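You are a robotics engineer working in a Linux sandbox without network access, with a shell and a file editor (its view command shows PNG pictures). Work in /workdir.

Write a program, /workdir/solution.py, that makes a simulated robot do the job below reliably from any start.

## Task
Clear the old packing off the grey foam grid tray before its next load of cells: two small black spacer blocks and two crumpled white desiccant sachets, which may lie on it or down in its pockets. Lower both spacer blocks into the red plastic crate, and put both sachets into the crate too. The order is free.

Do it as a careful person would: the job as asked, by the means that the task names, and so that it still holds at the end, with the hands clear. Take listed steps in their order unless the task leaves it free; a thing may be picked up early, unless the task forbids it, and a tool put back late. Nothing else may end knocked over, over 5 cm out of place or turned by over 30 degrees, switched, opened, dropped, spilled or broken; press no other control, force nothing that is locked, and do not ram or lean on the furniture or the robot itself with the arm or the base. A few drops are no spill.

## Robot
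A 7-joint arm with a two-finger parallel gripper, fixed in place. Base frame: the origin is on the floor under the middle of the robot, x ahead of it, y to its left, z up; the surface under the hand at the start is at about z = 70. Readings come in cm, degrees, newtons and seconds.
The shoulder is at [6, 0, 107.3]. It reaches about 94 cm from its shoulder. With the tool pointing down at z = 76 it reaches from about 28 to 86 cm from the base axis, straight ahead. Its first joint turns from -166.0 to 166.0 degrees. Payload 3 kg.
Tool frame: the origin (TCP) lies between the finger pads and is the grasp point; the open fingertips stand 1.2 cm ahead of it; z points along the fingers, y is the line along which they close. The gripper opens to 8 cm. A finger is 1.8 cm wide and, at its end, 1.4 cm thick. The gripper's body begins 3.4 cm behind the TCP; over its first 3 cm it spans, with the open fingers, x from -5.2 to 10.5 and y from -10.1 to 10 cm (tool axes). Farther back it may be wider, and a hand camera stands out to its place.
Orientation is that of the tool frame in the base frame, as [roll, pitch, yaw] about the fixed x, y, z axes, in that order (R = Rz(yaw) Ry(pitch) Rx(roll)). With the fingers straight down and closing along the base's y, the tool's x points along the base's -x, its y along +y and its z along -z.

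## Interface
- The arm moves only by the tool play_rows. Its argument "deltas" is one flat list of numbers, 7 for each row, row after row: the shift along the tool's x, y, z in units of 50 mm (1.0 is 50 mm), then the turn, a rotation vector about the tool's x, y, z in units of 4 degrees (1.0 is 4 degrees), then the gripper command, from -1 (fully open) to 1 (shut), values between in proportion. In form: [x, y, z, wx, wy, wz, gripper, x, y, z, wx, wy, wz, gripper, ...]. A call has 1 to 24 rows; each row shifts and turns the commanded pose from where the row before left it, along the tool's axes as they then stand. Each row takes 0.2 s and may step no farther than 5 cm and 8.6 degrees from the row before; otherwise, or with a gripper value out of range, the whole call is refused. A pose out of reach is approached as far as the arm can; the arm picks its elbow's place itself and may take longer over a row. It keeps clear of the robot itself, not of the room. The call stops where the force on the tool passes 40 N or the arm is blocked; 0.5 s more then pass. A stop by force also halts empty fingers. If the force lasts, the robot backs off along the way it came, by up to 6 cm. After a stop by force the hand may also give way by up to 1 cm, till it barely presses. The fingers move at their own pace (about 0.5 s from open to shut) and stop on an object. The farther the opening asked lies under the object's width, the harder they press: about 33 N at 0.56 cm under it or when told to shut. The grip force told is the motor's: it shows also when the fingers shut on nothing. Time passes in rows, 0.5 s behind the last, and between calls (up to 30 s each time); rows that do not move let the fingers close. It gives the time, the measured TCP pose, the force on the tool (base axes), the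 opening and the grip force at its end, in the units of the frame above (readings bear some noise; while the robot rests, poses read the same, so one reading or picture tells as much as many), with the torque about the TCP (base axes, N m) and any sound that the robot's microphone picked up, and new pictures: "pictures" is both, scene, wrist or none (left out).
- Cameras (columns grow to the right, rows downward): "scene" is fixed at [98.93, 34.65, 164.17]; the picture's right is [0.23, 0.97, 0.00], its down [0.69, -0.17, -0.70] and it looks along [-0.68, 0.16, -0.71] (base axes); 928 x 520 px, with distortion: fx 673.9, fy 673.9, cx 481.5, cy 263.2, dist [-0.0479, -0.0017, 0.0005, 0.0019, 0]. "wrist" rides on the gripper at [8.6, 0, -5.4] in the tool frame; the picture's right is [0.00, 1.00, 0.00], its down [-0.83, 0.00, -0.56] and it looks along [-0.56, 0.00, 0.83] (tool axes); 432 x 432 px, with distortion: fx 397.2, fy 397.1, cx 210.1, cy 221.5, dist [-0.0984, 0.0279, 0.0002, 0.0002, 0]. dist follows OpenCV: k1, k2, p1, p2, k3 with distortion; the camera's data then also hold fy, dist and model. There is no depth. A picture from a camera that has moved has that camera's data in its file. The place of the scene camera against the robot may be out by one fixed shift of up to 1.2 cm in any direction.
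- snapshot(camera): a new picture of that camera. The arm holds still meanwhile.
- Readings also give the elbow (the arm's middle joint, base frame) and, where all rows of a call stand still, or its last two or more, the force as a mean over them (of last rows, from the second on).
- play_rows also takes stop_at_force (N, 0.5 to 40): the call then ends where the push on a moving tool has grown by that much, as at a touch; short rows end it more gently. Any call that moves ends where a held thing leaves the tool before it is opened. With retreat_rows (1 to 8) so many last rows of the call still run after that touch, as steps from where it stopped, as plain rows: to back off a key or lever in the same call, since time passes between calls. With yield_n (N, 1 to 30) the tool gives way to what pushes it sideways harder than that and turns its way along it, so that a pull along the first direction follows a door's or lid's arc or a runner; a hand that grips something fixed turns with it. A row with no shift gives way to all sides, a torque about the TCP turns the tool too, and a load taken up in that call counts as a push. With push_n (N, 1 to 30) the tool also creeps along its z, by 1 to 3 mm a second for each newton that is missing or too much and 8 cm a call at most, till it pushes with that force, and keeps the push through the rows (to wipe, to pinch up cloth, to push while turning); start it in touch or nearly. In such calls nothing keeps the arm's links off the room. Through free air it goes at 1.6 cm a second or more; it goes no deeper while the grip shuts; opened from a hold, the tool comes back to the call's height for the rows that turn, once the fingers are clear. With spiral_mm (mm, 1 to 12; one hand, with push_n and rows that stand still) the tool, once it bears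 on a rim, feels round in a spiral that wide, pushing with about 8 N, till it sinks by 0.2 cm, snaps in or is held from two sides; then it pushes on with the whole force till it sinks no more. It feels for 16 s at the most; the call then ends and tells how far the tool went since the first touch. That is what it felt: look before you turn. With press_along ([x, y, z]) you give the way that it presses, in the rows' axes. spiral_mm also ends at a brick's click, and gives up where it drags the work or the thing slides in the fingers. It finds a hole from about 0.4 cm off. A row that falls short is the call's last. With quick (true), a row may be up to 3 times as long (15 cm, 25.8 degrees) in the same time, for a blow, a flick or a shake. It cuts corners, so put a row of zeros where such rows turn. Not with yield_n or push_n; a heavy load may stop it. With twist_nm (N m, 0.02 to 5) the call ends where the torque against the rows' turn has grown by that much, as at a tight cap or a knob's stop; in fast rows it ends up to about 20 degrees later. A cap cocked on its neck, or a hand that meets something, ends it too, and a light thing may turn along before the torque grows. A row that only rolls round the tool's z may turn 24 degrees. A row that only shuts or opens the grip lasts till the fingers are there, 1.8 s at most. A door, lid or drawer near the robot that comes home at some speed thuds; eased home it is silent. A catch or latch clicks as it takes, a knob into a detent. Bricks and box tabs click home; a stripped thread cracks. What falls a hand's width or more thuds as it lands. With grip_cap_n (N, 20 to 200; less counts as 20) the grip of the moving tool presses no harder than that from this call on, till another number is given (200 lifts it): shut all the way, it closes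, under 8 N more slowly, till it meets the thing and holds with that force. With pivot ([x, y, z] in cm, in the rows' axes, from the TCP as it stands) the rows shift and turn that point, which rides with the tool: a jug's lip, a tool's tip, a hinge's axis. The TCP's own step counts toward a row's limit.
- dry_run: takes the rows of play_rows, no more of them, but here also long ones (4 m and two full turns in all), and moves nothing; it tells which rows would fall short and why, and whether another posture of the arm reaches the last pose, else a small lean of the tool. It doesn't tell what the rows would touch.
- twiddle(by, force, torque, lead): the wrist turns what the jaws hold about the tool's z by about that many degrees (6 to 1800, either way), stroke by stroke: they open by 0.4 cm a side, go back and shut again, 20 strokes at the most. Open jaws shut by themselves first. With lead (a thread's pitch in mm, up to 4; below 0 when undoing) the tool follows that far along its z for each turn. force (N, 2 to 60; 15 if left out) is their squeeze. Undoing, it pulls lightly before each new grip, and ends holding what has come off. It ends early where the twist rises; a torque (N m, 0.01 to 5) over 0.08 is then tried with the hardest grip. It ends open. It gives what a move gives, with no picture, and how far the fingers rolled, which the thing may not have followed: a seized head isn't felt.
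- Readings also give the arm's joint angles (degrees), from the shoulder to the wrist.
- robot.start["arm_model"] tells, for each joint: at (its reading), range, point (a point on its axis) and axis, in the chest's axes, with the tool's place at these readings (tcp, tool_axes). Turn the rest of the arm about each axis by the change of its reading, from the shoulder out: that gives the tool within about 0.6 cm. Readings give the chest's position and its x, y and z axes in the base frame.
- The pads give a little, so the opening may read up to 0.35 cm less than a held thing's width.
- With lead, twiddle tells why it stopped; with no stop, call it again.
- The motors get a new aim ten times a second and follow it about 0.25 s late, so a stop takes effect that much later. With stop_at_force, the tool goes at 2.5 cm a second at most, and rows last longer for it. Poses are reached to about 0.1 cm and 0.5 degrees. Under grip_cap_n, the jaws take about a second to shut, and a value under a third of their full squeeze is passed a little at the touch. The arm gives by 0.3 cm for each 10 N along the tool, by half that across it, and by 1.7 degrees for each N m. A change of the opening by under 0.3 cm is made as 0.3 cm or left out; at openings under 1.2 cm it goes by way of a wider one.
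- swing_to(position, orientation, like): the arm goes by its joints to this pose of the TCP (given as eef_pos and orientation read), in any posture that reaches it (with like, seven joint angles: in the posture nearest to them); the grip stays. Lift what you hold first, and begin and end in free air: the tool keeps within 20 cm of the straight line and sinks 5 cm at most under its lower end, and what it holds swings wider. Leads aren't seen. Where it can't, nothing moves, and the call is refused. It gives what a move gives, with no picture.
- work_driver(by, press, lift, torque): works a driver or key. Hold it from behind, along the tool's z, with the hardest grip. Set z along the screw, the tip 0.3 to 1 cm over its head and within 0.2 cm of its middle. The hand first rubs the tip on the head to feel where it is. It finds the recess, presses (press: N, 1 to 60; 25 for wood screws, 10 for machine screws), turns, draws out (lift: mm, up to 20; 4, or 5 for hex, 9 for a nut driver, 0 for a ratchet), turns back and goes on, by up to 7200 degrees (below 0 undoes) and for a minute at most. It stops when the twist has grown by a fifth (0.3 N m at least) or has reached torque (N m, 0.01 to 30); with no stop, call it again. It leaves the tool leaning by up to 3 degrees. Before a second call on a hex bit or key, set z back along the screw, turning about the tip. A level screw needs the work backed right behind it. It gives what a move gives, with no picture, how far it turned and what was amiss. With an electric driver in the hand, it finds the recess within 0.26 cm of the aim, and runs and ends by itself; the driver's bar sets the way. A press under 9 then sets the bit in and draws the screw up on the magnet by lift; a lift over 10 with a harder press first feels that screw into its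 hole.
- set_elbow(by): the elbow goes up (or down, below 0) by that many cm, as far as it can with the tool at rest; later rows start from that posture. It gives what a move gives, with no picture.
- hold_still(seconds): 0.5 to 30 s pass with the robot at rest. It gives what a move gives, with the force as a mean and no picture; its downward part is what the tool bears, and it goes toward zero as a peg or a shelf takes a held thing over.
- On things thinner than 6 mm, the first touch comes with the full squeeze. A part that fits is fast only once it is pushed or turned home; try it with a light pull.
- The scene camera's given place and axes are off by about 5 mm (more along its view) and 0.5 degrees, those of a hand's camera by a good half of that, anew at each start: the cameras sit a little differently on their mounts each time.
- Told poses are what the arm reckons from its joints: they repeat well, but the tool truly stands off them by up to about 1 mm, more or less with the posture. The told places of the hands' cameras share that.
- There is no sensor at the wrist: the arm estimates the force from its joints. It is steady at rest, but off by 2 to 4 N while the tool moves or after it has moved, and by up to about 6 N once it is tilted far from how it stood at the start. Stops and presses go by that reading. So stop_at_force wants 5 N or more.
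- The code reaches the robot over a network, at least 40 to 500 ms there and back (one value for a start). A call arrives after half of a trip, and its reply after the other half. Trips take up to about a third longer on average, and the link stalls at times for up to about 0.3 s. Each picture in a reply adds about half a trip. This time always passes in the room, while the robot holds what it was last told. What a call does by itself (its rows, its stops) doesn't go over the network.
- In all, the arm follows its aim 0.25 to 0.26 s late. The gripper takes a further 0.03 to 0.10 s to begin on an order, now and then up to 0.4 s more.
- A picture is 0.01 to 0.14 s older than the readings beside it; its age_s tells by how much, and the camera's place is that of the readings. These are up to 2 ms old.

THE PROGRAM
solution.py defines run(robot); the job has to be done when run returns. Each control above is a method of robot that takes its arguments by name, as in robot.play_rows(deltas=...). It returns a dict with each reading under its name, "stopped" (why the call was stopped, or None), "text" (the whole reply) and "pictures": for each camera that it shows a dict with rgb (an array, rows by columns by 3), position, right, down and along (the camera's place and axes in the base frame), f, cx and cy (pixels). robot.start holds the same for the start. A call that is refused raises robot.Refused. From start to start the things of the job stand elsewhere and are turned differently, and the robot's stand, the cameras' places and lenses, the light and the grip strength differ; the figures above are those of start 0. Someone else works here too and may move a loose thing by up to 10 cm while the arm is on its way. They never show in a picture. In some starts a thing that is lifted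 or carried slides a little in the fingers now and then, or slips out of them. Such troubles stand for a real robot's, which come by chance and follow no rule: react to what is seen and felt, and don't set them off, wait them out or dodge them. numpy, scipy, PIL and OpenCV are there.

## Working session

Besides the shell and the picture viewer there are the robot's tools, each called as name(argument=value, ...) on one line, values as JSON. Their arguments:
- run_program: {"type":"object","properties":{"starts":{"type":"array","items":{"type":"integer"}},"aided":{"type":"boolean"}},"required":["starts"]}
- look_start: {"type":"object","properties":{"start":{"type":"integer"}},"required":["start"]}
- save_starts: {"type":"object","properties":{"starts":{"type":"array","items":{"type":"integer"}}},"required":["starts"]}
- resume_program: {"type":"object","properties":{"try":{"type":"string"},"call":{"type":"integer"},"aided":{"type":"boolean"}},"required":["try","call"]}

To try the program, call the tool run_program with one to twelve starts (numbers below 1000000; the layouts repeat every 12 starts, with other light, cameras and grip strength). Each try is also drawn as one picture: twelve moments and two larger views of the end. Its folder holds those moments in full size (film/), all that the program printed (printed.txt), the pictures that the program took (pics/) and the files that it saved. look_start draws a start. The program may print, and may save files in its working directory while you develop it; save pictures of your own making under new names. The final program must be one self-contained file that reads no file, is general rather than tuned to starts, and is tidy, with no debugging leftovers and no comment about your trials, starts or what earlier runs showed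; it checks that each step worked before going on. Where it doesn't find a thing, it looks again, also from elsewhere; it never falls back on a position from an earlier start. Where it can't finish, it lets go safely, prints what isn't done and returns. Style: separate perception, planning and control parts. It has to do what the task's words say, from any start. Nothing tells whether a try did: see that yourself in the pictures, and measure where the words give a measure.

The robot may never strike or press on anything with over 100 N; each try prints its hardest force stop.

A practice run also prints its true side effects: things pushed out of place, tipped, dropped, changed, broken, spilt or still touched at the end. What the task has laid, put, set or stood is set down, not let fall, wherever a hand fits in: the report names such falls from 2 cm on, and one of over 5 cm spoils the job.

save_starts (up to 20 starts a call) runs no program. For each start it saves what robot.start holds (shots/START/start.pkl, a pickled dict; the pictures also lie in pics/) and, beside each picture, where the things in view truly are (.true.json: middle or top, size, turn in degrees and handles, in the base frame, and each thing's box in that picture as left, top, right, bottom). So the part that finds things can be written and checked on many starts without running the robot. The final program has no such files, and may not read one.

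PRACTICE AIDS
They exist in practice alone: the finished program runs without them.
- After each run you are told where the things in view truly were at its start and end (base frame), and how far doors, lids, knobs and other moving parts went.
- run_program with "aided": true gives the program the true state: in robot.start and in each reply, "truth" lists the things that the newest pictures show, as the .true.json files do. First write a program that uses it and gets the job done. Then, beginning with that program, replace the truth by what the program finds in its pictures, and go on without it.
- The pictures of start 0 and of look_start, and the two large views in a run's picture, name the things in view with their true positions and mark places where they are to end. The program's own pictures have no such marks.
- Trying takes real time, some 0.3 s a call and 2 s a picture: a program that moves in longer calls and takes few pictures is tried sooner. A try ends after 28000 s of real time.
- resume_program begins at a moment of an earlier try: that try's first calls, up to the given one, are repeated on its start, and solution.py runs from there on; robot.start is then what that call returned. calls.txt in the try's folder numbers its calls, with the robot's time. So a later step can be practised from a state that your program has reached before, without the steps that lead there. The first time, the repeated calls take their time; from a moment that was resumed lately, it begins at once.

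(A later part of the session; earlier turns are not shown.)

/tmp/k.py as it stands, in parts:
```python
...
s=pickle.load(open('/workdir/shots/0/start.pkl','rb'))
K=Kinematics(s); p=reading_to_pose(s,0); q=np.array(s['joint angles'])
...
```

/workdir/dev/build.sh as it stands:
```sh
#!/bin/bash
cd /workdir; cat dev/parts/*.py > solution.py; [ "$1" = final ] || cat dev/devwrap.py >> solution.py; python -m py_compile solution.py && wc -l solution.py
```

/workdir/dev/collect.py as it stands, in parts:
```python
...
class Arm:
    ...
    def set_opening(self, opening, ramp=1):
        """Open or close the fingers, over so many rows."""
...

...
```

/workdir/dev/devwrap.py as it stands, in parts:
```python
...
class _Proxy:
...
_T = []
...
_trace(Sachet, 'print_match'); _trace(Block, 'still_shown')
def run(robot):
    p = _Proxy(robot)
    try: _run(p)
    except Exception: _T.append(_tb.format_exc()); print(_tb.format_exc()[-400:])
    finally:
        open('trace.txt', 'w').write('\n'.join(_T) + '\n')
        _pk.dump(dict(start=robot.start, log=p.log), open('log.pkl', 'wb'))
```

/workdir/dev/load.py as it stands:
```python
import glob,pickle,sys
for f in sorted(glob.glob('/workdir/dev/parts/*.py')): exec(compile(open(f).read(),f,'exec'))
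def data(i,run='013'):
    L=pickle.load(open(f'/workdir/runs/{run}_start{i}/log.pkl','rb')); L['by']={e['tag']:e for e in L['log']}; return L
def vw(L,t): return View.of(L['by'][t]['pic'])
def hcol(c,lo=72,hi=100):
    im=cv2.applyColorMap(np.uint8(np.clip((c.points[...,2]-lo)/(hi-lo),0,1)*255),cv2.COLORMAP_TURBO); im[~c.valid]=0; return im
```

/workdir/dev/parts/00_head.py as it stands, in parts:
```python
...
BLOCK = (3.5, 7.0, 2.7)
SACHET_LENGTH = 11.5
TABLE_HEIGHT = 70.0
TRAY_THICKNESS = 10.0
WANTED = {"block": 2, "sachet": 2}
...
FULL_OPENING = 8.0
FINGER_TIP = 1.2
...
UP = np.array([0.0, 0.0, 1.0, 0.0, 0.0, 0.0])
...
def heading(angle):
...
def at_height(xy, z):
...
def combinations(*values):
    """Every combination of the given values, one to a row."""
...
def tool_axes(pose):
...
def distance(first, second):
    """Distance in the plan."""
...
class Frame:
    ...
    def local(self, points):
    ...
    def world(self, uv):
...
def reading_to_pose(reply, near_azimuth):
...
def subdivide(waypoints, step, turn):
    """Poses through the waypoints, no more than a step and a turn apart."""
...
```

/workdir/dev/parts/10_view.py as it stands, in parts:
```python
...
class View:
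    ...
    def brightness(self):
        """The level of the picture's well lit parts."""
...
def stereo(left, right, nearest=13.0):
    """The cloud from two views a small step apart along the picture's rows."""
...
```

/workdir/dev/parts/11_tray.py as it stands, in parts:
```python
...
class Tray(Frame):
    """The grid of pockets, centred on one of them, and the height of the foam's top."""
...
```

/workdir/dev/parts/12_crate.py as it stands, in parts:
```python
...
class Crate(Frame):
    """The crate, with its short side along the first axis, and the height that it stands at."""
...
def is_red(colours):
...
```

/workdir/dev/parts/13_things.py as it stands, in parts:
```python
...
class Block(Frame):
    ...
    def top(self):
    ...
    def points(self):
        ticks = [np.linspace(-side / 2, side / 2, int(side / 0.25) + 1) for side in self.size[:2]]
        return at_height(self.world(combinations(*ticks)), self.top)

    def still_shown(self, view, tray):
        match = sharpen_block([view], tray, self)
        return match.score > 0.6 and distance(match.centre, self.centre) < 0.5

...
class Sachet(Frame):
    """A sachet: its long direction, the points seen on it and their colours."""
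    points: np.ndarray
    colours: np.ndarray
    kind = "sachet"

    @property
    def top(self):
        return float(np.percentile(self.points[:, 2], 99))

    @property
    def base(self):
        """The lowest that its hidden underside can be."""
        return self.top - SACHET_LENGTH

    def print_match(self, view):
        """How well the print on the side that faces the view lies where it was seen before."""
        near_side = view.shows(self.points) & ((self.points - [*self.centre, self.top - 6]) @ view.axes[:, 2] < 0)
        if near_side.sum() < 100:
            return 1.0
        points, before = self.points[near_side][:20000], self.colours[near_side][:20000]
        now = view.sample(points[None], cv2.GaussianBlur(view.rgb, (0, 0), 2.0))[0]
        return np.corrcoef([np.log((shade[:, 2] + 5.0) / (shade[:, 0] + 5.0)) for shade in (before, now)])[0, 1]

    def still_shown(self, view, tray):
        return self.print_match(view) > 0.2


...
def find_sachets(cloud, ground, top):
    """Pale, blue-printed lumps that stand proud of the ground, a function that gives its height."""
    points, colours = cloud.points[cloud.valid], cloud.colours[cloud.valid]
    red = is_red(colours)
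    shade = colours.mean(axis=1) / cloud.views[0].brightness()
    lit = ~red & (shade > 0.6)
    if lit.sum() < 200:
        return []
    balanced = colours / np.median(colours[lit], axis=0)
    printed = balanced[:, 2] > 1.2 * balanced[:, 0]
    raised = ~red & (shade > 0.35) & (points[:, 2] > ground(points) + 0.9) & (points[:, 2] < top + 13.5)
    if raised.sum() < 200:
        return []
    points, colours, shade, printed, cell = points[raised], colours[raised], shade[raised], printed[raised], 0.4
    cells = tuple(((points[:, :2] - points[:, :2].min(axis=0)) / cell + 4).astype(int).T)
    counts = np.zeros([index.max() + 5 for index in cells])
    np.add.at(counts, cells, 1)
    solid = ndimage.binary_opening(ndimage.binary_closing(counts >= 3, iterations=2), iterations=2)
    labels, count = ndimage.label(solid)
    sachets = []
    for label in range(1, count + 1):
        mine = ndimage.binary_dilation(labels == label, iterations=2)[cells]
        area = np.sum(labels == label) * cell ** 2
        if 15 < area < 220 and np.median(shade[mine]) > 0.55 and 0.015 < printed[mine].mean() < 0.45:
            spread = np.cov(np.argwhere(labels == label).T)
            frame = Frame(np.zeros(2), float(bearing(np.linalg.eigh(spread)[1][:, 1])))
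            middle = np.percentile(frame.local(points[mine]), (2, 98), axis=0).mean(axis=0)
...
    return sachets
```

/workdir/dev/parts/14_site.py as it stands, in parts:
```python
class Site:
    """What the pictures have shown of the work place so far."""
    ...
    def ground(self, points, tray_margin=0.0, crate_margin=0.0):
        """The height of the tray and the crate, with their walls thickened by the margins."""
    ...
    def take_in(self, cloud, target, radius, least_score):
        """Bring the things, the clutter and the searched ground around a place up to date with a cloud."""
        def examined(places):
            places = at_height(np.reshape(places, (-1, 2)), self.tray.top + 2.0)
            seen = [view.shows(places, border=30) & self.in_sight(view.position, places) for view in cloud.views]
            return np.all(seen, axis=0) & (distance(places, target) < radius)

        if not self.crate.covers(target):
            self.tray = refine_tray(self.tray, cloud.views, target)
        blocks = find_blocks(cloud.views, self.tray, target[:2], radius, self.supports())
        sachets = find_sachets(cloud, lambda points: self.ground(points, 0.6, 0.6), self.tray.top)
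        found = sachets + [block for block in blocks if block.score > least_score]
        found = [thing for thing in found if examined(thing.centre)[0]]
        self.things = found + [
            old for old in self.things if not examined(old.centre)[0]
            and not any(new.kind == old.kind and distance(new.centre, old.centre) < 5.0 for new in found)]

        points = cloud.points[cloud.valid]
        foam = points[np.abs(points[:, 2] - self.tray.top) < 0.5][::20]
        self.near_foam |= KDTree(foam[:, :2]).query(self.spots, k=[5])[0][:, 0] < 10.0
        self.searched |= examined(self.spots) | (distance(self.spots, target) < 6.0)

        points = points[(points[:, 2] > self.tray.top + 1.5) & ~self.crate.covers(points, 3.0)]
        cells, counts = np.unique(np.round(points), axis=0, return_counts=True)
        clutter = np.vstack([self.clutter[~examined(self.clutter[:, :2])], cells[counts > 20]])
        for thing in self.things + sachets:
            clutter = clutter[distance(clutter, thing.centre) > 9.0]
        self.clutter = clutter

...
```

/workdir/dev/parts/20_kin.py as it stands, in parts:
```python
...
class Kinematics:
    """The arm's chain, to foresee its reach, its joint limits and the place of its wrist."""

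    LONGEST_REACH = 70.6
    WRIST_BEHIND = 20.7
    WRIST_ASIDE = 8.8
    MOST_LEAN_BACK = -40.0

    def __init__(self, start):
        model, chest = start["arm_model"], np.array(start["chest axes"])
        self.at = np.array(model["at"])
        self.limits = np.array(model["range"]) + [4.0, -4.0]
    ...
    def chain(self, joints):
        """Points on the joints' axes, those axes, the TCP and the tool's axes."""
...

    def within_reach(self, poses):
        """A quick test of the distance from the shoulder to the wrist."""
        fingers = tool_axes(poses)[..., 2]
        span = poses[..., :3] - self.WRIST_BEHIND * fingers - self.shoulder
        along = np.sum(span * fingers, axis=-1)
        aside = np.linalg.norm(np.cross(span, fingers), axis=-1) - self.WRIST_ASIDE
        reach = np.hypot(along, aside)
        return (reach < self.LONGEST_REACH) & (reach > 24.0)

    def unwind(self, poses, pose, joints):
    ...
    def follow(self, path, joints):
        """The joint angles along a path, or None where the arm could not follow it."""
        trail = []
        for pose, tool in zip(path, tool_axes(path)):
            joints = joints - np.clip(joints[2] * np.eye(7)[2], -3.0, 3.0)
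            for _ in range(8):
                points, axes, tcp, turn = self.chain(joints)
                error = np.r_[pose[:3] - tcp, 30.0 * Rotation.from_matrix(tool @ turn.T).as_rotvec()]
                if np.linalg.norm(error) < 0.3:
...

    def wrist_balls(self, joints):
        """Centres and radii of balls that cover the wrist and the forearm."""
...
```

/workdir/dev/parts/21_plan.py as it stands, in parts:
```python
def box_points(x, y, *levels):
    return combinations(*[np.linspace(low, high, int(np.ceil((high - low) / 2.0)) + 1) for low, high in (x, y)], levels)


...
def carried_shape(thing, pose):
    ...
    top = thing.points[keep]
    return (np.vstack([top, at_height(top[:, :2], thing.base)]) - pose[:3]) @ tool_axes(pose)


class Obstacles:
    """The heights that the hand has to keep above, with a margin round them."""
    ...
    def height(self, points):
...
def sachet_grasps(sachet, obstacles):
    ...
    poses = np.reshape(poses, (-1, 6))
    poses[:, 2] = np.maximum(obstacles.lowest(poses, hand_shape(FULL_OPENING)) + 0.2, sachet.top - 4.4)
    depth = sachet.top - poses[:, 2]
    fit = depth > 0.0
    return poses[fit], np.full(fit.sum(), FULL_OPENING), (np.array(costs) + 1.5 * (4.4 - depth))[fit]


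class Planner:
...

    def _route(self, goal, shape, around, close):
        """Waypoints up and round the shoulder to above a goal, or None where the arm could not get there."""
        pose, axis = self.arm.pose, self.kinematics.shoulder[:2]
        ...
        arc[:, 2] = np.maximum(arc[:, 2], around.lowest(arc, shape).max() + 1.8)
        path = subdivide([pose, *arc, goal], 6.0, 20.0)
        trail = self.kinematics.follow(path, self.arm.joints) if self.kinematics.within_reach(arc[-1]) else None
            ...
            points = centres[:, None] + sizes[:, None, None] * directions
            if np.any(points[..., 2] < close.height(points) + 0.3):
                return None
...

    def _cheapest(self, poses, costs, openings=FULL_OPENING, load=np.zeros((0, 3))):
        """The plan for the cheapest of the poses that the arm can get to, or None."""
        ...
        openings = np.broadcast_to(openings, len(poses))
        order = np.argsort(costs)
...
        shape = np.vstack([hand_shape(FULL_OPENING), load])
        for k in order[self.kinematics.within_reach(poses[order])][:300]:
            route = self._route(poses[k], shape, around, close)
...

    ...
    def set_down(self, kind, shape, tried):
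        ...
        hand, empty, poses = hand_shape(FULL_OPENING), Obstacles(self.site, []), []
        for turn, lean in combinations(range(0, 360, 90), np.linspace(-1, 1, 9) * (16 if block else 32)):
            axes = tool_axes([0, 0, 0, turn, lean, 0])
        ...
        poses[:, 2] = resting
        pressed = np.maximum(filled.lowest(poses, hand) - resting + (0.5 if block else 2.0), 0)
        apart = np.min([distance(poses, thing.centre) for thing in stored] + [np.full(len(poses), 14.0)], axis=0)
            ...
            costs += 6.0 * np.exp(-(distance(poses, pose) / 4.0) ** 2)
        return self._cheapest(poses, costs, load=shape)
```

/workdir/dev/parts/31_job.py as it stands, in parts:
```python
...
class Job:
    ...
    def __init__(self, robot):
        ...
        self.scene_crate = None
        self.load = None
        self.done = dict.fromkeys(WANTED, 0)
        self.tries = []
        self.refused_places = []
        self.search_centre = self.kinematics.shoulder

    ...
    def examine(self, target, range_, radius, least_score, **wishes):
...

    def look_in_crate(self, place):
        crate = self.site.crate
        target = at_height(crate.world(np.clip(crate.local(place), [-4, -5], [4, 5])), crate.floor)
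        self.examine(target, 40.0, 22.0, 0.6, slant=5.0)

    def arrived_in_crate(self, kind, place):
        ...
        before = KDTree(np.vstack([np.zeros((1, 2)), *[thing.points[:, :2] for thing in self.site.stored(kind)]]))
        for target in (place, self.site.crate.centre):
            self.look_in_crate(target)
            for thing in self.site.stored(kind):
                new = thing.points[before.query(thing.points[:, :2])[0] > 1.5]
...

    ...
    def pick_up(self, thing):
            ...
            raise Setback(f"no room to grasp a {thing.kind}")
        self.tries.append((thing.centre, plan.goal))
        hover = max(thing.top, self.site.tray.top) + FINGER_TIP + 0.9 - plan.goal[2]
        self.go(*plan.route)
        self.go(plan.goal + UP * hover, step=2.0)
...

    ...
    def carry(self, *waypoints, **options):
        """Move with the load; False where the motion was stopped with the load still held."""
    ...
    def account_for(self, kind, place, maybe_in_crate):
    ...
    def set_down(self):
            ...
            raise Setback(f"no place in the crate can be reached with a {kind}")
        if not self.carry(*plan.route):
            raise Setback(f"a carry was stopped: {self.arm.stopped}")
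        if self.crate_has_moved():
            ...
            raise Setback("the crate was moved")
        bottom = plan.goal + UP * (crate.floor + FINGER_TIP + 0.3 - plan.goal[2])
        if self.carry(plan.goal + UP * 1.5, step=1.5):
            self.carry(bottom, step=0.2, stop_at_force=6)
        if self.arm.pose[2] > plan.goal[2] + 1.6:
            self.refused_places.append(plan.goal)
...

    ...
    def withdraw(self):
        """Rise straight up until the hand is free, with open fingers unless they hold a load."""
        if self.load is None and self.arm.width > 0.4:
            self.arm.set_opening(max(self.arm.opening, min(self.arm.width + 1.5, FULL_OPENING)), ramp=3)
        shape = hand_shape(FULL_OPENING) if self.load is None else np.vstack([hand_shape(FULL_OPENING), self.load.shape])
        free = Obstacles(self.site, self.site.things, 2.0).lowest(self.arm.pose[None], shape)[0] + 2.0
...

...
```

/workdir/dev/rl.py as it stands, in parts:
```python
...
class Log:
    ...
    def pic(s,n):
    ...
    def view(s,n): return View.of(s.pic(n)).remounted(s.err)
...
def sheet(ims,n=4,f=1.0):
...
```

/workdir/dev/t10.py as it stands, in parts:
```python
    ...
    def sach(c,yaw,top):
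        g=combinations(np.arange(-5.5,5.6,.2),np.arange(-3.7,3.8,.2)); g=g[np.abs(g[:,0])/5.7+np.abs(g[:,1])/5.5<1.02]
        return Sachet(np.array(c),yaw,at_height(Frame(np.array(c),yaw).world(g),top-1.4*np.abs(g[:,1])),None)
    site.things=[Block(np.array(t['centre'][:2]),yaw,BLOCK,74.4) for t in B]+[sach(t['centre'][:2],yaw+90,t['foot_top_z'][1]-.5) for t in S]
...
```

View /workdir/dev/sheet.png

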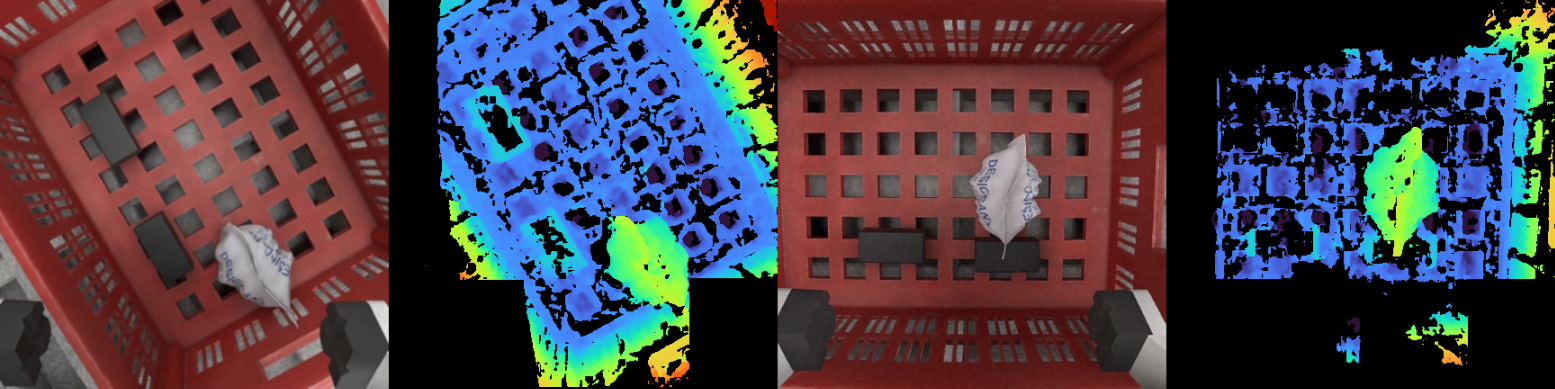

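```bash
cd /workdir; python - <<'E'
def sub(p,*pairs):
    p='/workdir/dev/parts/'+p; s=open(p).read()
    for a,b in pairs:
        assert a in s,(p,a); s=s.replace(a,b)
    open(p,'w').write(s)
import inspect
open('/workdir/dev/ed.py','w').write('''def sub(p,*pairs):
    p='/workdir/dev/parts/'+p; s=open(p).read()
    for a,b in pairs:
        assert a in s,(p,a); s=s.replace(a,b)
    open(p,'w').write(s)
''')
sub('00_head.py',("SACHET_LENGTH = 11.5\n","SACHET_LENGTH = 11.5\nSLOT_DEPTH = 2.2\n"))
sub('13_things.py',
('''its long direction, the points seen on it and their colours."""
    points: np.ndarray
    colours: np.ndarray
''','''its long direction, the points seen on it, their colours and the ground under its middle."""
    points: np.ndarray
    colours: np.ndarray
    ground: float
'''),
('''        """The lowest that its hidden underside can be."""
        return self.top - SACHET_LENGTH''','''        """The lowest that its hidden underside can be, as it may stand in a slot."""
        return max(self.top - SACHET_LENGTH, self.ground - SLOT_DEPTH)'''),
('''            sachets.append(Sachet(frame.world(middle), frame.yaw, points[mine], colours[mine]))''',
'''            under = ground(frame.world(middle + combinations((-2.0, 0, 2.0), (-1.2, 1.2)))).min()
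            sachets.append(Sachet(frame.world(middle), frame.yaw, points[mine], colours[mine], float(under)))'''))
sub('14_site.py',
('''        found = sachets + [block for block in blocks if block.score > least_score]
        found = [thing for thing in found if examined(thing.centre)[0]]
        self.things = found + [
            old for old in self.things if not examined(old.centre)[0]
            and not any(new.kind == old.kind and distance(new.centre, old.centre) < 5.0 for new in found)]
''','''        found = [block for block in blocks if block.score > least_score] + sachets
        things = [thing for thing in found if examined(thing.centre)[0]]
        for thing in [old for old in self.things if not examined(old.centre)[0]] + sachets:
            if not any(other.kind == thing.kind and distance(other.centre, thing.centre) < 6.0 for other in things):
                things.append(thing)
        self.things = things
'''),
("for thing in self.things + sachets:\n            clutter","for thing in self.things:\n            clutter"))
sub('21_plan.py',
("sachet.top - 4.4)","sachet.top - 4.0)"),("1.5 * (4.4 - depth)","1.5 * (4.0 - depth)"),
("def _route(self, goal, shape, around, close):","def _route(self, goal, shape, around, close, deeper):"),
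("subdivide([pose, *arc, goal], 6.0, 20.0)","subdivide([pose, *arc, goal - UP * deeper], 6.0, 20.0)"),
("close.height(points) + 0.3)","close.height(points) + 0.5)"),
("load=np.zeros((0, 3))):","load=np.zeros((0, 3)), deeper=0.0):"),
("shape, around, close)\n            if route","shape, around, close, deeper)\n            if route"),
("(0.5 if block else 2.0), 0)","(0.5 if block else 1.0), 0)"),
("return self._cheapest(poses, costs, load=shape)","return self._cheapest(poses, costs, load=shape, deeper=OVERTRAVEL[kind])"),
("def box_points(x, y, *levels):",'OVERTRAVEL = {"block": 0.8, "sachet": 2.8}\n\n\ndef box_points(x, y, *levels):'))
sub('31_job.py',
("""        if not self.carry(*plan.route):
""","""        if not (self.carry(plan.route[0]) and self.carry(*plan.route[1:])):
"""),
("""        bottom = plan.goal + UP * (crate.floor + FINGER_TIP + 0.3 - plan.goal[2])
""","""        bottom = plan.goal - UP * min(OVERTRAVEL[kind], plan.goal[2] - crate.floor - FINGER_TIP - 0.2)
"""),
("""        if self.carry(plan.goal + UP * 1.5, step=1.5):
            self.carry(bottom, step=0.2, stop_at_force=6)
        if self.arm.pose[2] > plan.goal[2] + 1.6:""","""        if self.carry(plan.goal + UP * (OVERTRAVEL[kind] + 0.8), step=1.5):
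            self.carry(bottom, step=0.2 if kind == "block" else 0.3, stop_at_force=6)
        if self.arm.pose[2] > plan.goal[2] + OVERTRAVEL[kind] + 1.0:"""),
("""        self.load = None
        self.withdraw()
        self.account_for(kind, plan.goal[:2], True)""","""        self.let_go()
        self.account_for(kind, plan.goal[:2], True)"""),
("""        self.load = None
        self.withdraw()

    def withdraw(self):""","""        self.let_go()

    def let_go(self):
        self.arm.set_opening(FULL_OPENING, ramp=4)
        self.load = None
        self.withdraw()

    def withdraw(self):"""),
("""        if self.load is None and self.arm.width > 0.4:
            self.arm.set_opening(max(self.arm.opening, min(self.arm.width + 1.5, FULL_OPENING)), ramp=3)
""","""        if self.load is None and self.arm.opening < self.grasp_opening and self.arm.width > 0.4:
            self.arm.set_opening(self.grasp_opening, ramp=3)
"""),
("        self.load = None\n        self.done","        self.load = None\n        self.grasp_opening = FULL_OPENING\n        self.done"),
("        self.tries.append((thing.centre, plan.goal))\n","        self.tries.append((thing.centre, plan.goal))\n        self.grasp_opening = plan.opening\n"),
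("""    def look_in_crate(self, place):
        crate = self.site.crate
        target = at_height(crate.world(np.clip(crate.local(place), [-4, -5], [4, 5])), crate.floor)
        self.examine(target, 40.0, 22.0, 0.6, slant=5.0)
""","""    def look_in_crate(self, place, **wishes):
        crate = self.site.crate
        target = at_height(crate.world(np.clip(crate.local(place), [-5, -8], [5, 8])), crate.floor + 2.0)
        self.examine(target, 40.0, 24.0, 0.6, slant=5.0, **wishes)
"""),
("""        for target in (place, self.site.crate.centre):
            self.look_in_crate(target)
""","""        for target, turn in ((place, 0), (self.site.crate.centre, 90), (2 * self.site.crate.centre - place, 90)):
            self.look_in_crate(target, azimuth=self.arm.pose[3] + turn if turn else None)
"""))
E
sed -i 's/top-1.4\*np.abs(g\[:,1\])),None)/top-1.4*np.abs(g[:,1])),None,80.1)/' dev/t10.py; python dev/t10.py | grep -E '^(0|3|7|9|6) '; dev/build.sh
python - <<'E'
exec(open('/workdir/dev/rl.py').read())
L=Log('014_start4'); site=Site(); site.tray=Tray(np.array([52.,20.6]),45,80); site.crate=Crate(np.array([51.1,64.3]),45,80)
sn=[n+1 for n,e in enumerate(L.log) if e[0]=='snapshot' and 'wrist' in e[2]['pictures']]
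ims=[]
for a,b in [(85,87),(89,91)]+[(a,b) for a,b in zip(sn,sn[1:]) if b-a==2 and a>150][:6]:
    if abs(distance(L.view(a).position,L.view(b).position)-5.5)>.5: continue
    c=stereo(L.view(a),L.view(b)); S=find_sachets(c,lambda p:site.ground(p,.6,.6),80); print(a,[(s.centre,round(s.top,1)) for s in S]); ims+=[L.view(a).rgb[...,::-1],hcol(c,78,98)]
sheet(ims,6,.55)
E
```

```text
0 b z76.8 az0>[-6.8 -6.8]z83.6 t180 l0| b z76.8 az-180>[-6.8 -4.6]z86.3 t-0 l0| s z81.9 az-90>[-5.5 -6.9]z88.6 t270 l-8| s z83.3 az90>[-4.8  4.6]z87.8 t90 l-16| 1.5
3 b z76.8 az0>[-6.8 -6.8]z83.6 t180 l0| b z76.8 az-180>[-6.8  4.6]z83.6 t0 l0| NONE NONE 3.6
6 b z76.8 az0>[6.8 6.8]z83.6 t-0 l0| b z76.8 az-180>[-6.8 -6.8]z83.6 t0 l0| s z81.9 az-90>[  1.8 -10.7]z86.4 t-0 l0| s z83.3 az90>[-1.8 11.8]z86.7 t0 l0| 0.4
7 b z76.8 az0>[-6.8 -6.8]z83.6 t180 l0| b z76.8 az-180>[-6.8  6.8]z83.6 t0 l0| NONE s z83.3 az90>[-2.9 -0. ]z87.8 t90 l-16| 3.7
9 b z76.8 az0>[-6.8 -6.8]z83.6 t180 l0| b z76.8 az-180>[-6.3  5.7]z83.8 t0 l-4| s z81.9 az-90>[-6.5 -1.1]z88.0 t270 l0| s z83.3 az90>[ 1.5 -3.4]z90.2 t-90 l24| 3.1
1407 solution.py
85 []
89 []
153 [(array([59.1, 55.5]), 88.6)]
157 []
161 []
```

View /workdir/dev/sheet.png

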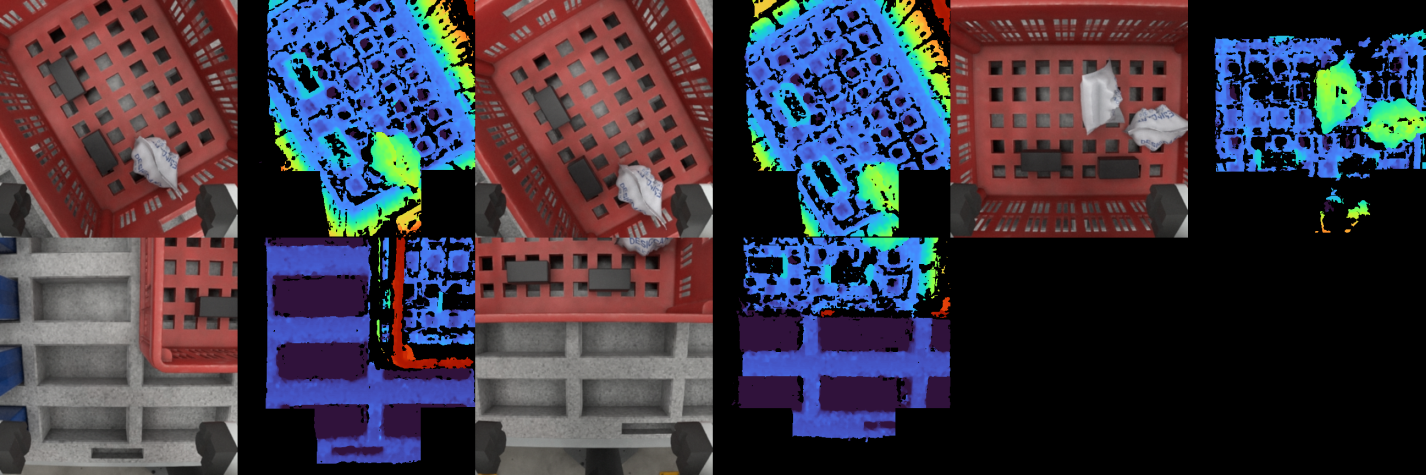

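```bash
cd /workdir; python - <<'E'
exec(open('dev/ed.py').read())
sub('13_things.py',
('''"""Pale, blue-printed lumps that''','''"""Pale lumps that'''),
('''    red = is_red(colours)
    shade = colours.mean(axis=1) / cloud.views[0].brightness()
    lit = ~red & (shade > 0.6)
    if lit.sum() < 200:
        return []
    balanced = colours / np.median(colours[lit], axis=0)
    printed = balanced[:, 2] > 1.2 * balanced[:, 0]
    raised = ~red & (shade > 0.35) & (points[:, 2] > ground(points) + 0.9) & (points[:, 2] < top + 13.5)
''','''    shade = colours.mean(axis=1) / cloud.views[0].brightness()
    raised = (~is_red(colours) & (shade > 0.35) & (points[:, 2] > ground(points) + 0.9) & (points[:, 2] < top + 13.5)
              & (distance(points, [0, 0]) > ROBOT_RADIUS))
'''),
("points, colours, shade, printed, cell = points[raised], colours[raised], shade[raised], printed[raised], 0.4","points, colours, shade, cell = points[raised], colours[raised], shade[raised], 0.4"),
("if 15 < area < 220 and np.median(shade[mine]) > 0.55 and 0.015 < printed[mine].mean() < 0.45:","if 18 < area < 220 and np.median(shade[mine]) > 0.55:"),
('''        return at_height(self.world(combinations(*ticks)), self.top)
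''','''        return at_height(self.world(combinations(*ticks)), self.top)

    def underside(self, points):
        return at_height(points[:, :2], self.base)
'''),
('''    def print_match(self, view):''','''    def underside(self, points):
        """The hidden side under some of its points, taken to bulge where the seen side does."""
        return at_height(points[:, :2], np.minimum(self.base + 0.55 * np.maximum(self.top - points[:, 2], 0), points[:, 2]))

    def print_match(self, view):'''))
sub('00_head.py',("TABLE_HEIGHT = 70.0\n","ROBOT_RADIUS = 24.0\nTABLE_HEIGHT = 70.0\n"))
sub('20_kin.py',("LONGEST_REACH = 70.6","LONGEST_REACH = 71.3"),
('''    def within_reach(self, poses):
        """A quick test of the distance from the shoulder to the wrist."""
        fingers = tool_axes(poses)[..., 2]
        span = poses[..., :3] - self.WRIST_BEHIND * fingers - self.shoulder
        along = np.sum(span * fingers, axis=-1)
        aside = np.linalg.norm(np.cross(span, fingers), axis=-1) - self.WRIST_ASIDE
        reach = np.hypot(along, aside)
        return (reach < self.LONGEST_REACH) & (reach > 24.0)
''','''    def wrist(self, poses):
        """The wrist's centre and its axis, to the left, with the elbow up."""
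        fingers = tool_axes(poses)[..., 2]
        flange = poses[..., :3] - self.WRIST_BEHIND * fingers
        left = np.cross(flange - self.shoulder, fingers)
        left /= np.linalg.norm(left, axis=-1, keepdims=True)
        return flange + self.WRIST_ASIDE * np.cross(left, fingers), left

    def within_reach(self, poses):
        reach = np.linalg.norm(self.wrist(poses)[0] - self.shoulder, axis=-1)
        return (reach < self.LONGEST_REACH) & (reach > 24.0)
'''))
s=open('dev/parts/20_kin.py').read(); s=s[:s.index("    def wrist_balls")].rstrip()+'''

    def wrist_points(self, poses):
        """Points under the wrist and its fork."""
        centre, left = self.wrist(poses)
        rings = [at_height(size * heading(np.arange(0, 360, 30)), -np.sqrt(1 - size ** 2)) for size in (0.35, 0.7, 0.95)]
        return np.concatenate([(centre + aside * left)[:, None] + radius * np.vstack(rings)
                               for aside, radius in ((0.0, 5.4), (4.5, 5.3), (9.0, 5.2))], axis=1)


'''
open('dev/parts/20_kin.py','w').write(s)
s=open('dev/parts/21_plan.py').read()
a=s.index("        path = subdivide([pose, *arc, goal - UP"); b=s.index("    def _cheapest")
s=s[:a]+'''        if not self.kinematics.within_reach(arc[-1]):
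            return None
        trail = self.kinematics.follow(subdivide([pose, *arc, goal], 6.0, 20.0), self.arm.joints)
        return None if trail is None else [arc[0], *arc, arc[-1]]

'''+s[b:]
open('dev/parts/21_plan.py','w').write(s)
sub('21_plan.py',("def _route(self, goal, shape, around, close, deeper):","def _route(self, goal, shape, around):"),
('''        order = np.argsort(costs)
        around, close = Obstacles(self.site, self.site.things, 2.0), Obstacles(self.site, self.site.things)
''','''        wrists = self.kinematics.wrist_points(poses - UP * deeper)
        fit = np.all(wrists[..., 2] > Obstacles(self.site, self.site.things).height(wrists) + 0.3, axis=1)
        fit &= self.kinematics.within_reach(poses)
        order, around = np.argsort(costs), Obstacles(self.site, self.site.things, 2.0)
'''),
("order[self.kinematics.within_reach(poses[order])][:300]","order[fit[order]][:400]"),
("shape, around, close, deeper)\n            if route","shape, around)\n            if route"),
("at_height(top[:, :2], thing.base)]","thing.underside(top)]"),
('"sachet": 2.8}','"sachet": 1.5}'),('{"block": 0.8','{"block": 0.5'),
("np.linspace(-1, 1, 9) * (16 if block else 32)","np.linspace(-1, 1, 9) * (12 if block else 24)"))
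sub('31_job.py',("""        if self.carry(plan.goal + UP * (OVERTRAVEL[kind] + 0.8), step=1.5):""","""        early = 1.6 if kind == "block" else 3.5
        if self.carry(plan.goal + UP * early, step=1.5):"""),
("plan.goal[2] + OVERTRAVEL[kind] + 1.0:","plan.goal[2] + early + 0.2:"))
exec(open('/workdir/dev/rl.py').read())
for run in ('014_start9','014_start4'):
  L=Log(run); K=Kinematics(L.start); E=[]
  for name,k,o in L.log:
    if name!='snapshot':
        p=reading_to_pose(o,0); P,A,_,_=K.chain(np.array(o['joint angles'])); c,l=K.wrist(p); E.append([*(c-P[5]),*(c+9*l-P[5]-9*A[5]),np.degrees(np.arccos(l@A[5]))])
  E=np.array(E); print(np.abs(E).max(0),np.median(np.abs(E),0))
L=Log('014_start9'); K=Kinematics(L.start); o=L.log[97][2]; site=Site(); site.tray=Tray(np.array([53.6,26.1]),45,80.1); site.crate=Crate(np.array([52.5,69.8]),45,80.1)
w=K.wrist_points(reading_to_pose(o,0)[None]); print('clearance at the blocked pose',(w[...,2]-Obstacles(site,[]).height(w)).min())
E
python dev/t10.py
```

```text
[ 4.8  1.5  1.6  5.6  5.   1.6 33.9] [0.9 0.4 0.  0.3 1.5 0.1 6.9]
[ 5.3  3.6  2.2  6.9  7.2  2.6 36.8] [ 1.1  0.8  0.2  0.6  1.9  0.3 10.5]
clearance at the blocked pose -0.42937102412145123
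0 b z76.8 az0>[-6.8 -6.8]z83.6 t180 l0| b z76.8 az-180>[-5.6  4.6]z84.0 t0 l-9| s z81.9 az-90>[-6.  -1.1]z87.5 t270 l-6| s z83.3 az90>[ 1.8 -4.6]z89.7 t90 l-24| 0.5
1 b z76.8 az0>[ 6.8 -6.8]z83.6 t0 l0| b z76.8 az-180>[-6.8  6.8]z83.6 t0 l0| s z81.9 az-90>[ -1.9 -11.5]z85.3 t-0 l0| s z83.3 az90>[ 1.8 11.8]z86.7 t0 l0| 0.5
2 b z76.8 az0>[ -1.8 -11.8]z83.6 t-90 l0| b z76.8 az-180>[-6.8  6.8]z83.6 t0 l0| s z81.9 az-90>[-1.8 -2.8]z85.3 t-0 l0| s z83.3 az90>[-0.9  9.7]z87.3 t0 l6| 0.4
3 b z76.8 az0>[-6.8 -6.8]z83.6 t180 l0| b z76.8 az-180>[-6.8  6.8]z83.6 t0 l0| s z81.9 az-90>[-6.5 -0. ]z86.6 t270 l0| s z83.3 az90>[ 2.2 -6.8]z88.0 t-90 l18| 0.5
4 b z76.8 az0>[ -1.8 -11.8]z83.6 t-90 l0| b z76.8 az-180>[-6.8  6.8]z83.6 t0 l0| s z81.9 az-90>[-1.8 -2.8]z85.3 t-0 l0| s z83.3 az90>[2.2 6.9]z87.5 t90 l-12| 0.5
5 b z76.8 az0>[ 6.8 -6.8]z83.6 t-0 l0| b z76.8 az-180>[-6.8  6.8]z83.6 t0 l0| s z81.9 az-90>[ -1.9 -11.5]z85.1 t0 l0| s z83.3 az90>[ 1.9 11.5]z86.7 t0 l0| 0.5
6 b z76.8 az0>[ 6.8 -6.8]z83.6 t-0 l0| b z76.8 az-180>[-6.8  6.8]z83.6 t0 l0| s z81.9 az-90>[ -1.9 -10.8]z86.1 t-0 l0| s z83.3 az90>[ 1.8 11.8]z86.7 t0 l0| 0.4
7 b z76.8 az0>[-6.8 -6.8]z83.6 t180 l0| b z76.8 az-180>[-6.8  6.8]z83.6 t0 l0| s z81.9 az-90>[-6.5  0. ]z86.3 t270 l0| s z83.3 az90>[ 1.5 -4.6]z87.9 t90 l-18| 0.4
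8 b z76.8 az0>[ 6.8 -6.8]z83.6 t-0 l0| b z76.8 az-180>[-6.8  6.8]z83.6 t0 l0| s z81.9 az-90>[ -1.9 -11.5]z85.3 t0 l0| s z83.3 az90>[ 1.8 11.8]z86.5 t0 l0| 0.5
9 b z76.8 az0>[-6.8 -6.8]z83.6 t180 l0| b z76.8 az-180>[-6.8  4.6]z83.6 t-0 l0| s z81.9 az-90>[-6.5 -1.1]z87.2 t270 l0| s z83.3 az90>[ 1.1 -6.9]z88.1 t-90 l18| 0.4
10 b z76.8 az0>[ -1.8 -11.8]z83.6 t-90 l0| b z76.8 az-180>[-6.8  6.8]z83.6 t0 l0| s z81.9 az-90>[5.6 6.8]z85.3 t90 l0| s z83.3 az90>[-6.7 -3.4]z86.5 t90 l0| 0.4
11 b z76.8 az0>[ 6.8 -6.9]z83.6 t-0 l0| b z76.8 az-180>[-6.8  6.9]z83.6 t-0 l0| s z81.9 az-90>[ -1.8 -11.8]z85.3 t0 l0| s z83.3 az90>[ 1.8 11.5]z86.5 t-0 l0| 0.5
```

```bash
cd /workdir; dev/build.sh
```

```text
1407 solution.py
```

run_program(starts=[0,1,2,6,7,11], aided=true)

```text
start 0: the program ran to its end; ended at 751 s after 384 calls; force stops 15, the hardest at 56 N; side effects: none; picture: runs/015_start0/film.png
truly, at the start (base frame, cm): spacer block middle [19.0, 60.7, 75.7], turned 45.0 degrees; reject crate top [47.4, 75.0, 81.3], turned 135.0 degrees; spacer block middle [48.5, 31.2, 75.7], turned 45.0 degrees; desiccant sachet middle [32.7, 37.9, 82.2], turned 45.0 degrees; desiccant sachet middle [4.3, 65.9, 82.9], turned 45.0 degrees
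truly, at the end (base frame, cm): spacer block middle [47.0, 65.7, 82.6], turned 45.0 degrees; spacer block middle [47.6, 65.4, 85.3], turned -137.0 degrees; desiccant sachet middle [43.3, 74.6, 85.6], turned -43.0 degrees; desiccant sachet middle [54.8, 72.7, 86.2], turned 146.0 degrees; reject crate middle [47.1, 75.2, 88.6], turned 135.0 degrees
Setback: a block slipped out of the fingers
Setback: no room to grasp a block
Setback: the fingers did not get round a sachet
Setback: a block was moved
Setback: a block is not where it was seen
Setback: a sachet is not where it was seen
Setback: no room to grasp a sachet
Setback: the fingers did not get round a sachet
Setback: the fingers did not get round a sachet
Setback: the fingers shut to 0.0 cm on a sachet
Setback: the fingers did not get round a sachet
Setback: no room to grasp a sachet
Setback: no close look at a sachet
Setback: no close look at a sachet
Setback: no close look at a sachet
Setback: no close look at a sachet
Setback: a move was stopped: stopped in row 7: the force on the tool passed its limit at 49 N (the readings are from after the stop); the commanded pose is now the measured one
Setback: a move was stopped: stopped in row 7: the force on the tool passed its limit at 40 N (the readings are from after the stop); the commanded pose is now the measured one
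Setback: a move was stopped: stopped in row 4: the force on the tool passed its limit at 40 N (the readings are from after the stop); the commanded pose is now the measured one
Setback: a move was stopped: stopped in row 6: the force on the tool passed its limit at 56 N (the readings are from after the stop); the commanded pose is now the measured one
Setback: no close look at a sachet
Setback: no close look at a sachet
Setback: the fingers did not get round a sachet
Setback: the fingers did not get round a sachet
Setback: the fingers shut to 0.0 cm on a sachet
Setback: the fingers did not get round a sachet
Setback: the fingers did not get round a sachet
Setback: a block is not where it was seen
Setback: a sachet was moved
Setback: the fingers did not get round a sachet
Setback: the fingers did not get round a sachet
Setback: the fingers did not get round a sachet
Setback: the fingers did not get round a sachet
Not done: 1 block(s) not seen in the crate.

start 1: the program ran to its end; ended at 370 s after 158 calls; force stops 0; side effects: none; picture: runs/015_start1/film.png
truly, at the start (base frame, cm): spacer block middle [26.8, 33.8, 75.7], turned 45.0 degrees; reject crate top [55.2, 48.1, 81.3], turned 135.0 degrees; spacer block middle [56.3, 4.3, 75.7], turned 45.0 degrees; desiccant sachet middle [40.4, 11.0, 82.2], turned 45.0 degrees; desiccant sachet middle [12.1, 39.0, 82.9], turned 45.0 degrees
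truly, at the end (base frame, cm): reject crate top [55.1, 48.1, 81.3], turned 135.0 degrees; desiccant sachet middle [40.2, 11.1, 82.2], turned 44.0 degrees; desiccant sachet middle [53.1, 62.9, 84.6], turned -61.0 degrees; reject crate middle [55.1, 48.1, 88.6], turned 135.0 degrees
Setback: no place in the crate can be reached with a block
Setback: no place in the crate can be reached with a block
Setback: no place in the crate can be reached with a sachet
Not done: 1 block(s) not seen in the crate.
Not done: 1 sachet(s) not seen in the crate.

start 2: the program ran to its end; ended at 118 s after 60 calls; force stops 0; side effects: spacer was dropped, not set down; spacer block was let fall 12 cm into its place; picture: runs/015_start2/film.png
truly, at the start (base frame, cm): spacer block middle [27.3, 45.4, 75.7], turned 45.0 degrees; reject crate top [55.6, 59.6, 81.3], turned 135.0 degrees; spacer block middle [56.7, 15.9, 75.7], turned 45.0 degrees; desiccant sachet middle [40.9, 22.5, 82.2], turned 45.0 degrees; desiccant sachet middle [12.6, 50.5, 82.9], turned 45.0 degrees
truly, at the end (base frame, cm): spacer block middle [26.9, 46.6, 75.7], turned 46.0 degrees; reject crate top [55.6, 59.6, 81.3], turned 135.0 degrees; spacer block middle [56.7, 15.9, 75.7], turned 45.0 degrees; desiccant sachet middle [40.9, 22.5, 82.2], turned 45.0 degrees; desiccant sachet middle [12.6, 50.5, 82.9], turned 45.0 degrees; reject crate middle [55.6, 59.6, 88.6], turned 135.0 degrees; battery cell middle [-2.2, 74.9, 84.7], turned 45.0 degrees
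Setback: a block slipped out of the fingers
Setback: a block slipped out of the fingers
Setback: no room to grasp a block
Setback: no close look at a block
Setback: no close look at a block
Setback: no close look at a sachet
Setback: no close look at a sachet
Setback: no close look at a sachet
Setback: no close look at a sachet
Setback: no close look at a block
Setback: no close look at a block
Setback: no close look at a block
Setback: no close look at a sachet
Setback: no close look at a sachet
Setback: no close look at a sachet
Setback: no close look at a sachet
Setback: no close look at a block
Setback: no close look at a block
Setback: no close look at a block
Setback: no close look at a block
Setback: no close look at a sachet
Setback: no close look at a sachet
Setback: no close look at a sachet
Setback: no close look at a sachet
Setback: no close look at a block
Setback: no close look at a block
Setback: no close look at a sachet
Setback: no close look at a sachet
Not done: 2 block(s) not seen in the crate.
Not done: 2 sachet(s) not seen in the crate.

start 6: the program ran to its end; ended at 101 s after 45 calls; force stops 0; side effects: none; picture: runs/015_start6/film.png
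truly, at the start (base frame, cm): spacer block middle [20.6, 34.8, 75.7], turned 45.0 degrees; reject crate top [49.0, 49.0, 81.3], turned 135.0 degrees; spacer block middle [50.1, 5.3, 75.7], turned 45.0 degrees; desiccant sachet middle [34.3, 11.9, 82.2], turned 45.0 degrees; desiccant sachet middle [6.0, 39.9, 82.9], turned 45.0 degrees
truly, at the end (base frame, cm): reject crate top [49.0, 49.0, 81.3], turned 135.0 degrees; spacer block middle [58.9, 41.3, 82.6], turned -45.0 degrees; desiccant sachet middle [34.2, 12.0, 82.2], turned 45.0 degrees; desiccant sachet middle [6.0, 39.9, 82.9], turned 45.0 degrees; reject crate middle [49.0, 49.0, 88.6], turned 135.0 degrees; foam grid tray middle [51.5, 65.6, 75.0], turned 45.0 degrees
Setback: no close look at a block
Setback: no close look at a block
Setback: no close look at a sachet
Setback: no close look at a sachet
Setback: no close look at a sachet
Setback: no close look at a sachet
Setback: no close look at a block
Setback: no close look at a block
Setback: no close look at a sachet
Setback: no close look at a sachet
Setback: no close look at a sachet
Setback: no close look at a sachet
Setback: no close look at a block
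Setback: no close look at a block
Setback: no close look at a sachet
Setback: no close look at a sachet
Setback: no close look at a sachet
Setback: no close look at a sachet
Setback: no close look at a block
Setback: no close look at a sachet
Setback: no close look at a sachet
Not done: 2 block(s) not seen in the crate.
Not done: 2 sachet(s) not seen in the crate.

start 7: the program ran to its end; ended at 429 s after 192 calls; force stops 0; side effects: none; picture: runs/015_start7/film.png
truly, at the start (base frame, cm): spacer block middle [36.7, 43.7, 75.7], turned 45.0 degrees; reject crate top [65.1, 58.0, 81.3], turned 135.0 degrees; spacer block middle [66.2, 14.3, 75.7], turned 45.0 degrees; desiccant sachet middle [50.3, 20.9, 82.2], turned 45.0 degrees; desiccant sachet middle [22.0, 48.9, 82.9], turned 45.0 degrees
truly, at the end (base frame, cm): spacer block middle [54.9, 57.7, 82.6], turned 45.0 degrees; reject crate top [64.9, 58.1, 81.3], turned 135.0 degrees; spacer block middle [66.9, 14.2, 75.7], turned 44.0 degrees; desiccant sachet middle [62.0, 60.0, 85.6], turned 135.0 degrees; desiccant sachet middle [65.5, 48.6, 86.3], turned 141.0 degrees; battery cell middle [15.9, 82.1, 84.7], turned 45.0 degrees; battery cell middle [7.2, 73.4, 84.7], turned 45.0 degrees; battery cell middle [24.8, 91.0, 84.7], turned 45.0 degrees; battery cell middle [33.5, 99.8, 84.7], turned 45.0 degrees
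Setback: a block slipped out of the fingers
Setback: a block slipped out of the fingers
Setback: no place in the crate can be reached with a block
Setback: no place in the crate can be reached with a block
Not done: 1 block(s) not seen in the crate.

start 11: the program ran to its end; ended at 388 s after 168 calls; force stops 0; side effects: none; picture: runs/015_start11/film.png
truly, at the start (base frame, cm): spacer block middle [40.6, 10.0, 75.7], turned 0.0 degrees; reject crate top [70.7, 0.0, 81.3], turned 90.0 degrees; spacer block middle [40.6, -31.7, 75.7], turned 0.0 degrees; desiccant sachet middle [34.1, -15.8, 82.2], turned 0.0 degrees; desiccant sachet middle [33.8, 24.0, 82.9], turned 0.0 degrees; reject crate middle [70.7, 0.0, 88.6], turned 90.0 degrees
truly, at the end (base frame, cm): spacer block middle [40.5, 10.0, 75.7], turned 0.0 degrees; reject crate top [70.7, 0.1, 81.3], turned 90.0 degrees; spacer block middle [63.8, 6.6, 82.6], turned -1.0 degrees; desiccant sachet middle [68.0, -10.5, 84.8], turned 8.0 degrees; desiccant sachet middle [71.9, 11.2, 86.3], turned 12.0 degrees; reject crate middle [70.7, 0.1, 88.6], turned 90.0 degrees; foam grid tray middle [84.2, 10.0, 75.0], turned 0.0 degrees
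Setback: no place in the crate can be reached with a block
Not done: 1 block(s) not seen in the crate.
```

```bash
cd /workdir; python - <<'E'
s=open('dev/devwrap.py').read()
s=s.replace("def run(robot):\n    p = _Proxy(robot)","_print = print\n_S = []\ndef print(text):\n    _T.append('## ' + text); _S.append(text.replace('Setback: ', '').replace('the fingers ', '')[:46])\ndef run(robot):\n    p = _Proxy(robot)")
s=s.replace("print(_tb.format_exc()[-400:])","_print(_tb.format_exc()[-400:])")
s=s.replace("    finally:\n","    finally:\n        _print('; '.join(f'{_S.count(x)}x {x}' for x in dict.fromkeys(_S)))\n")
open('dev/devwrap.py','w').write(s)
E
cat >> dev/rl.py <<'E'
class End(Exception): pass
class Replay:
    class Refused(Exception): pass
    def __init__(s,run,until=10**9):
        s.L=Log(run); s.start=s.L.start; s.n=0; s.until=until
    def __getattr__(s,name):
        def call(**k):
            if s.n>=min(len(s.L.log),s.until) or s.L.log[s.n][0]!=name: raise End(f'{s.n} {name}')
            s.n+=1; o=dict(s.L.log[s.n-1][2])
            if name=='snapshot': o['pictures']={k['camera']:s.L.pic(s.n)}
            return o
        return call
E
cat > dev/t12.py <<'E'
exec(open('/workdir/dev/rl.py').read())
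import types,collections
for run,key in (('015_start6','no close look'),('015_start2','no close look'),('015_start1','no place'),('015_start7','no place'),('015_start11','no place')):
    T=open(f'runs/{run}/trace.txt').read().split('\n'); i=next(i for i,l in enumerate(T) if key in l)
    if key=='no place': i=max(j for j in range(i) if T[j].startswith('> set_down'))
    n=int([l for l in T[:i] if l.startswith('   ')][-1].split()[0]); L=Log(run); o=L.log[n-1][2]
    print(run,n,reading_to_pose(o,0),np.array(o['joint angles']))
    print('   ',[l for l in T[:i] if 'take_in' in l][-1][17:260])
    print('   ',[l for l in T[:i] if 'measure_crate =' in l or 'calibrate_camera =' in l])
E
python dev/t12.py
```

```text
015_start6 44 [ 56.6  42.9 101.  -43.    1.1  -0.2] [163.8 -67.9 -90.4  91.  -68.8  90.  117.6]
    [Block([50.2  5.3],45,(3.5, 7.0, 2.7),74.4,0.68),Sachet([34.5 11.4],128,top 86.0),Block([20.7 34.8],45,(3.5, 7.0, 2.7),74.4,0.79),Sachet([ 6.5 39.5],127,top 87.5),Sachet([20.8 35.5],126,top 77.4)] clutter 1
    ['< calibrate_camera = None [-0.09  0.23 -0.3   0.04  0.16  0.39] top 80.12', '< measure_crate = None [49.2 48.7] 44.7']
015_start2 59 [  28.2   45.    92.2 -104.9  -24.5   -0.3] [   8.5    4.2   57.3  151.    19.8    2.7 -209.8]
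    [Block([26.6 46.6],46,(3.5, 7.0, 2.7),74.3,0.81),Sachet([13.3 50.3],124,top 86.6),Block([56.6 16. ],45,(3.5, 7.0, 2.7),74.3,0.74),Sachet([41.  22.1],124,top 86.4)] clutter 0
    ['< calibrate_camera = None [ 0.24  0.07  0.13 -0.13 -0.31 -0.1 ] top 80.04', '< measure_crate = None [55.8 59.4] 45.0']
015_start1 35 [56.1  4.3 76.6 45.5  0.3  0.2] [ 134.3  -40.7 -135.7  130.   -57.9   32.1   -1.2]
    [Block([56.1  4.3],45,(3.5, 7.0, 2.7),74.3,0.78),Sachet([40.6 10.5],136,top 86.1),Block([26.7 33.9],45,(3.5, 7.0, 2.7),74.3,0.80),Sachet([12.6 38.6],122,top 87.1)] clutter 10
    ['< calibrate_camera = None [ 0.14 -0.27  0.25  0.25  0.09 -0.5 ] top 80.03', '< measure_crate = None [55.4 47.8] 44.8']
015_start7 126 [  66.    13.4   76.7 -135.6    0.1    0. ] [ 68.6  69.6 -63.  105.1  74.8  59.9 108.2]
    [Block([66.9 14.2],44,(3.5, 7.0, 2.7),74.4,0.79),Sachet([62.5 59.8],-139,top 89.6),Sachet([66.5 49.4],-142,top 89.3)] clutter 2
    ['< calibrate_camera = None [ 0.25  0.07 -0.37 -0.07  0.17  0.05] top 80.11', '< measure_crate = None [65.2 58. ] 44.9']
015_start11 54 [  40.6   10.    76.6 -179.8   -0.1   -0. ] [ 135.3  -28.1 -134.8  153.1  -73.    20.4 -111.4]
    [Block([40.6 10.1],0,(3.5, 7.0, 2.7),74.3,0.85),Block([63.8  6.4],0,(3.5, 7.0, 2.7),81.2,0.71),Sachet([ 34.  -16.3],84,top 86.1),Sachet([33.9 23.2],81,top 86.4)] clutter 1
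    ['< calibrate_camera = None [-0.27  0.42  0.34 -0.01  0.22 -0.11] top 80.01', '< measure_crate = None [70.7 -0.4] -0.0']
```

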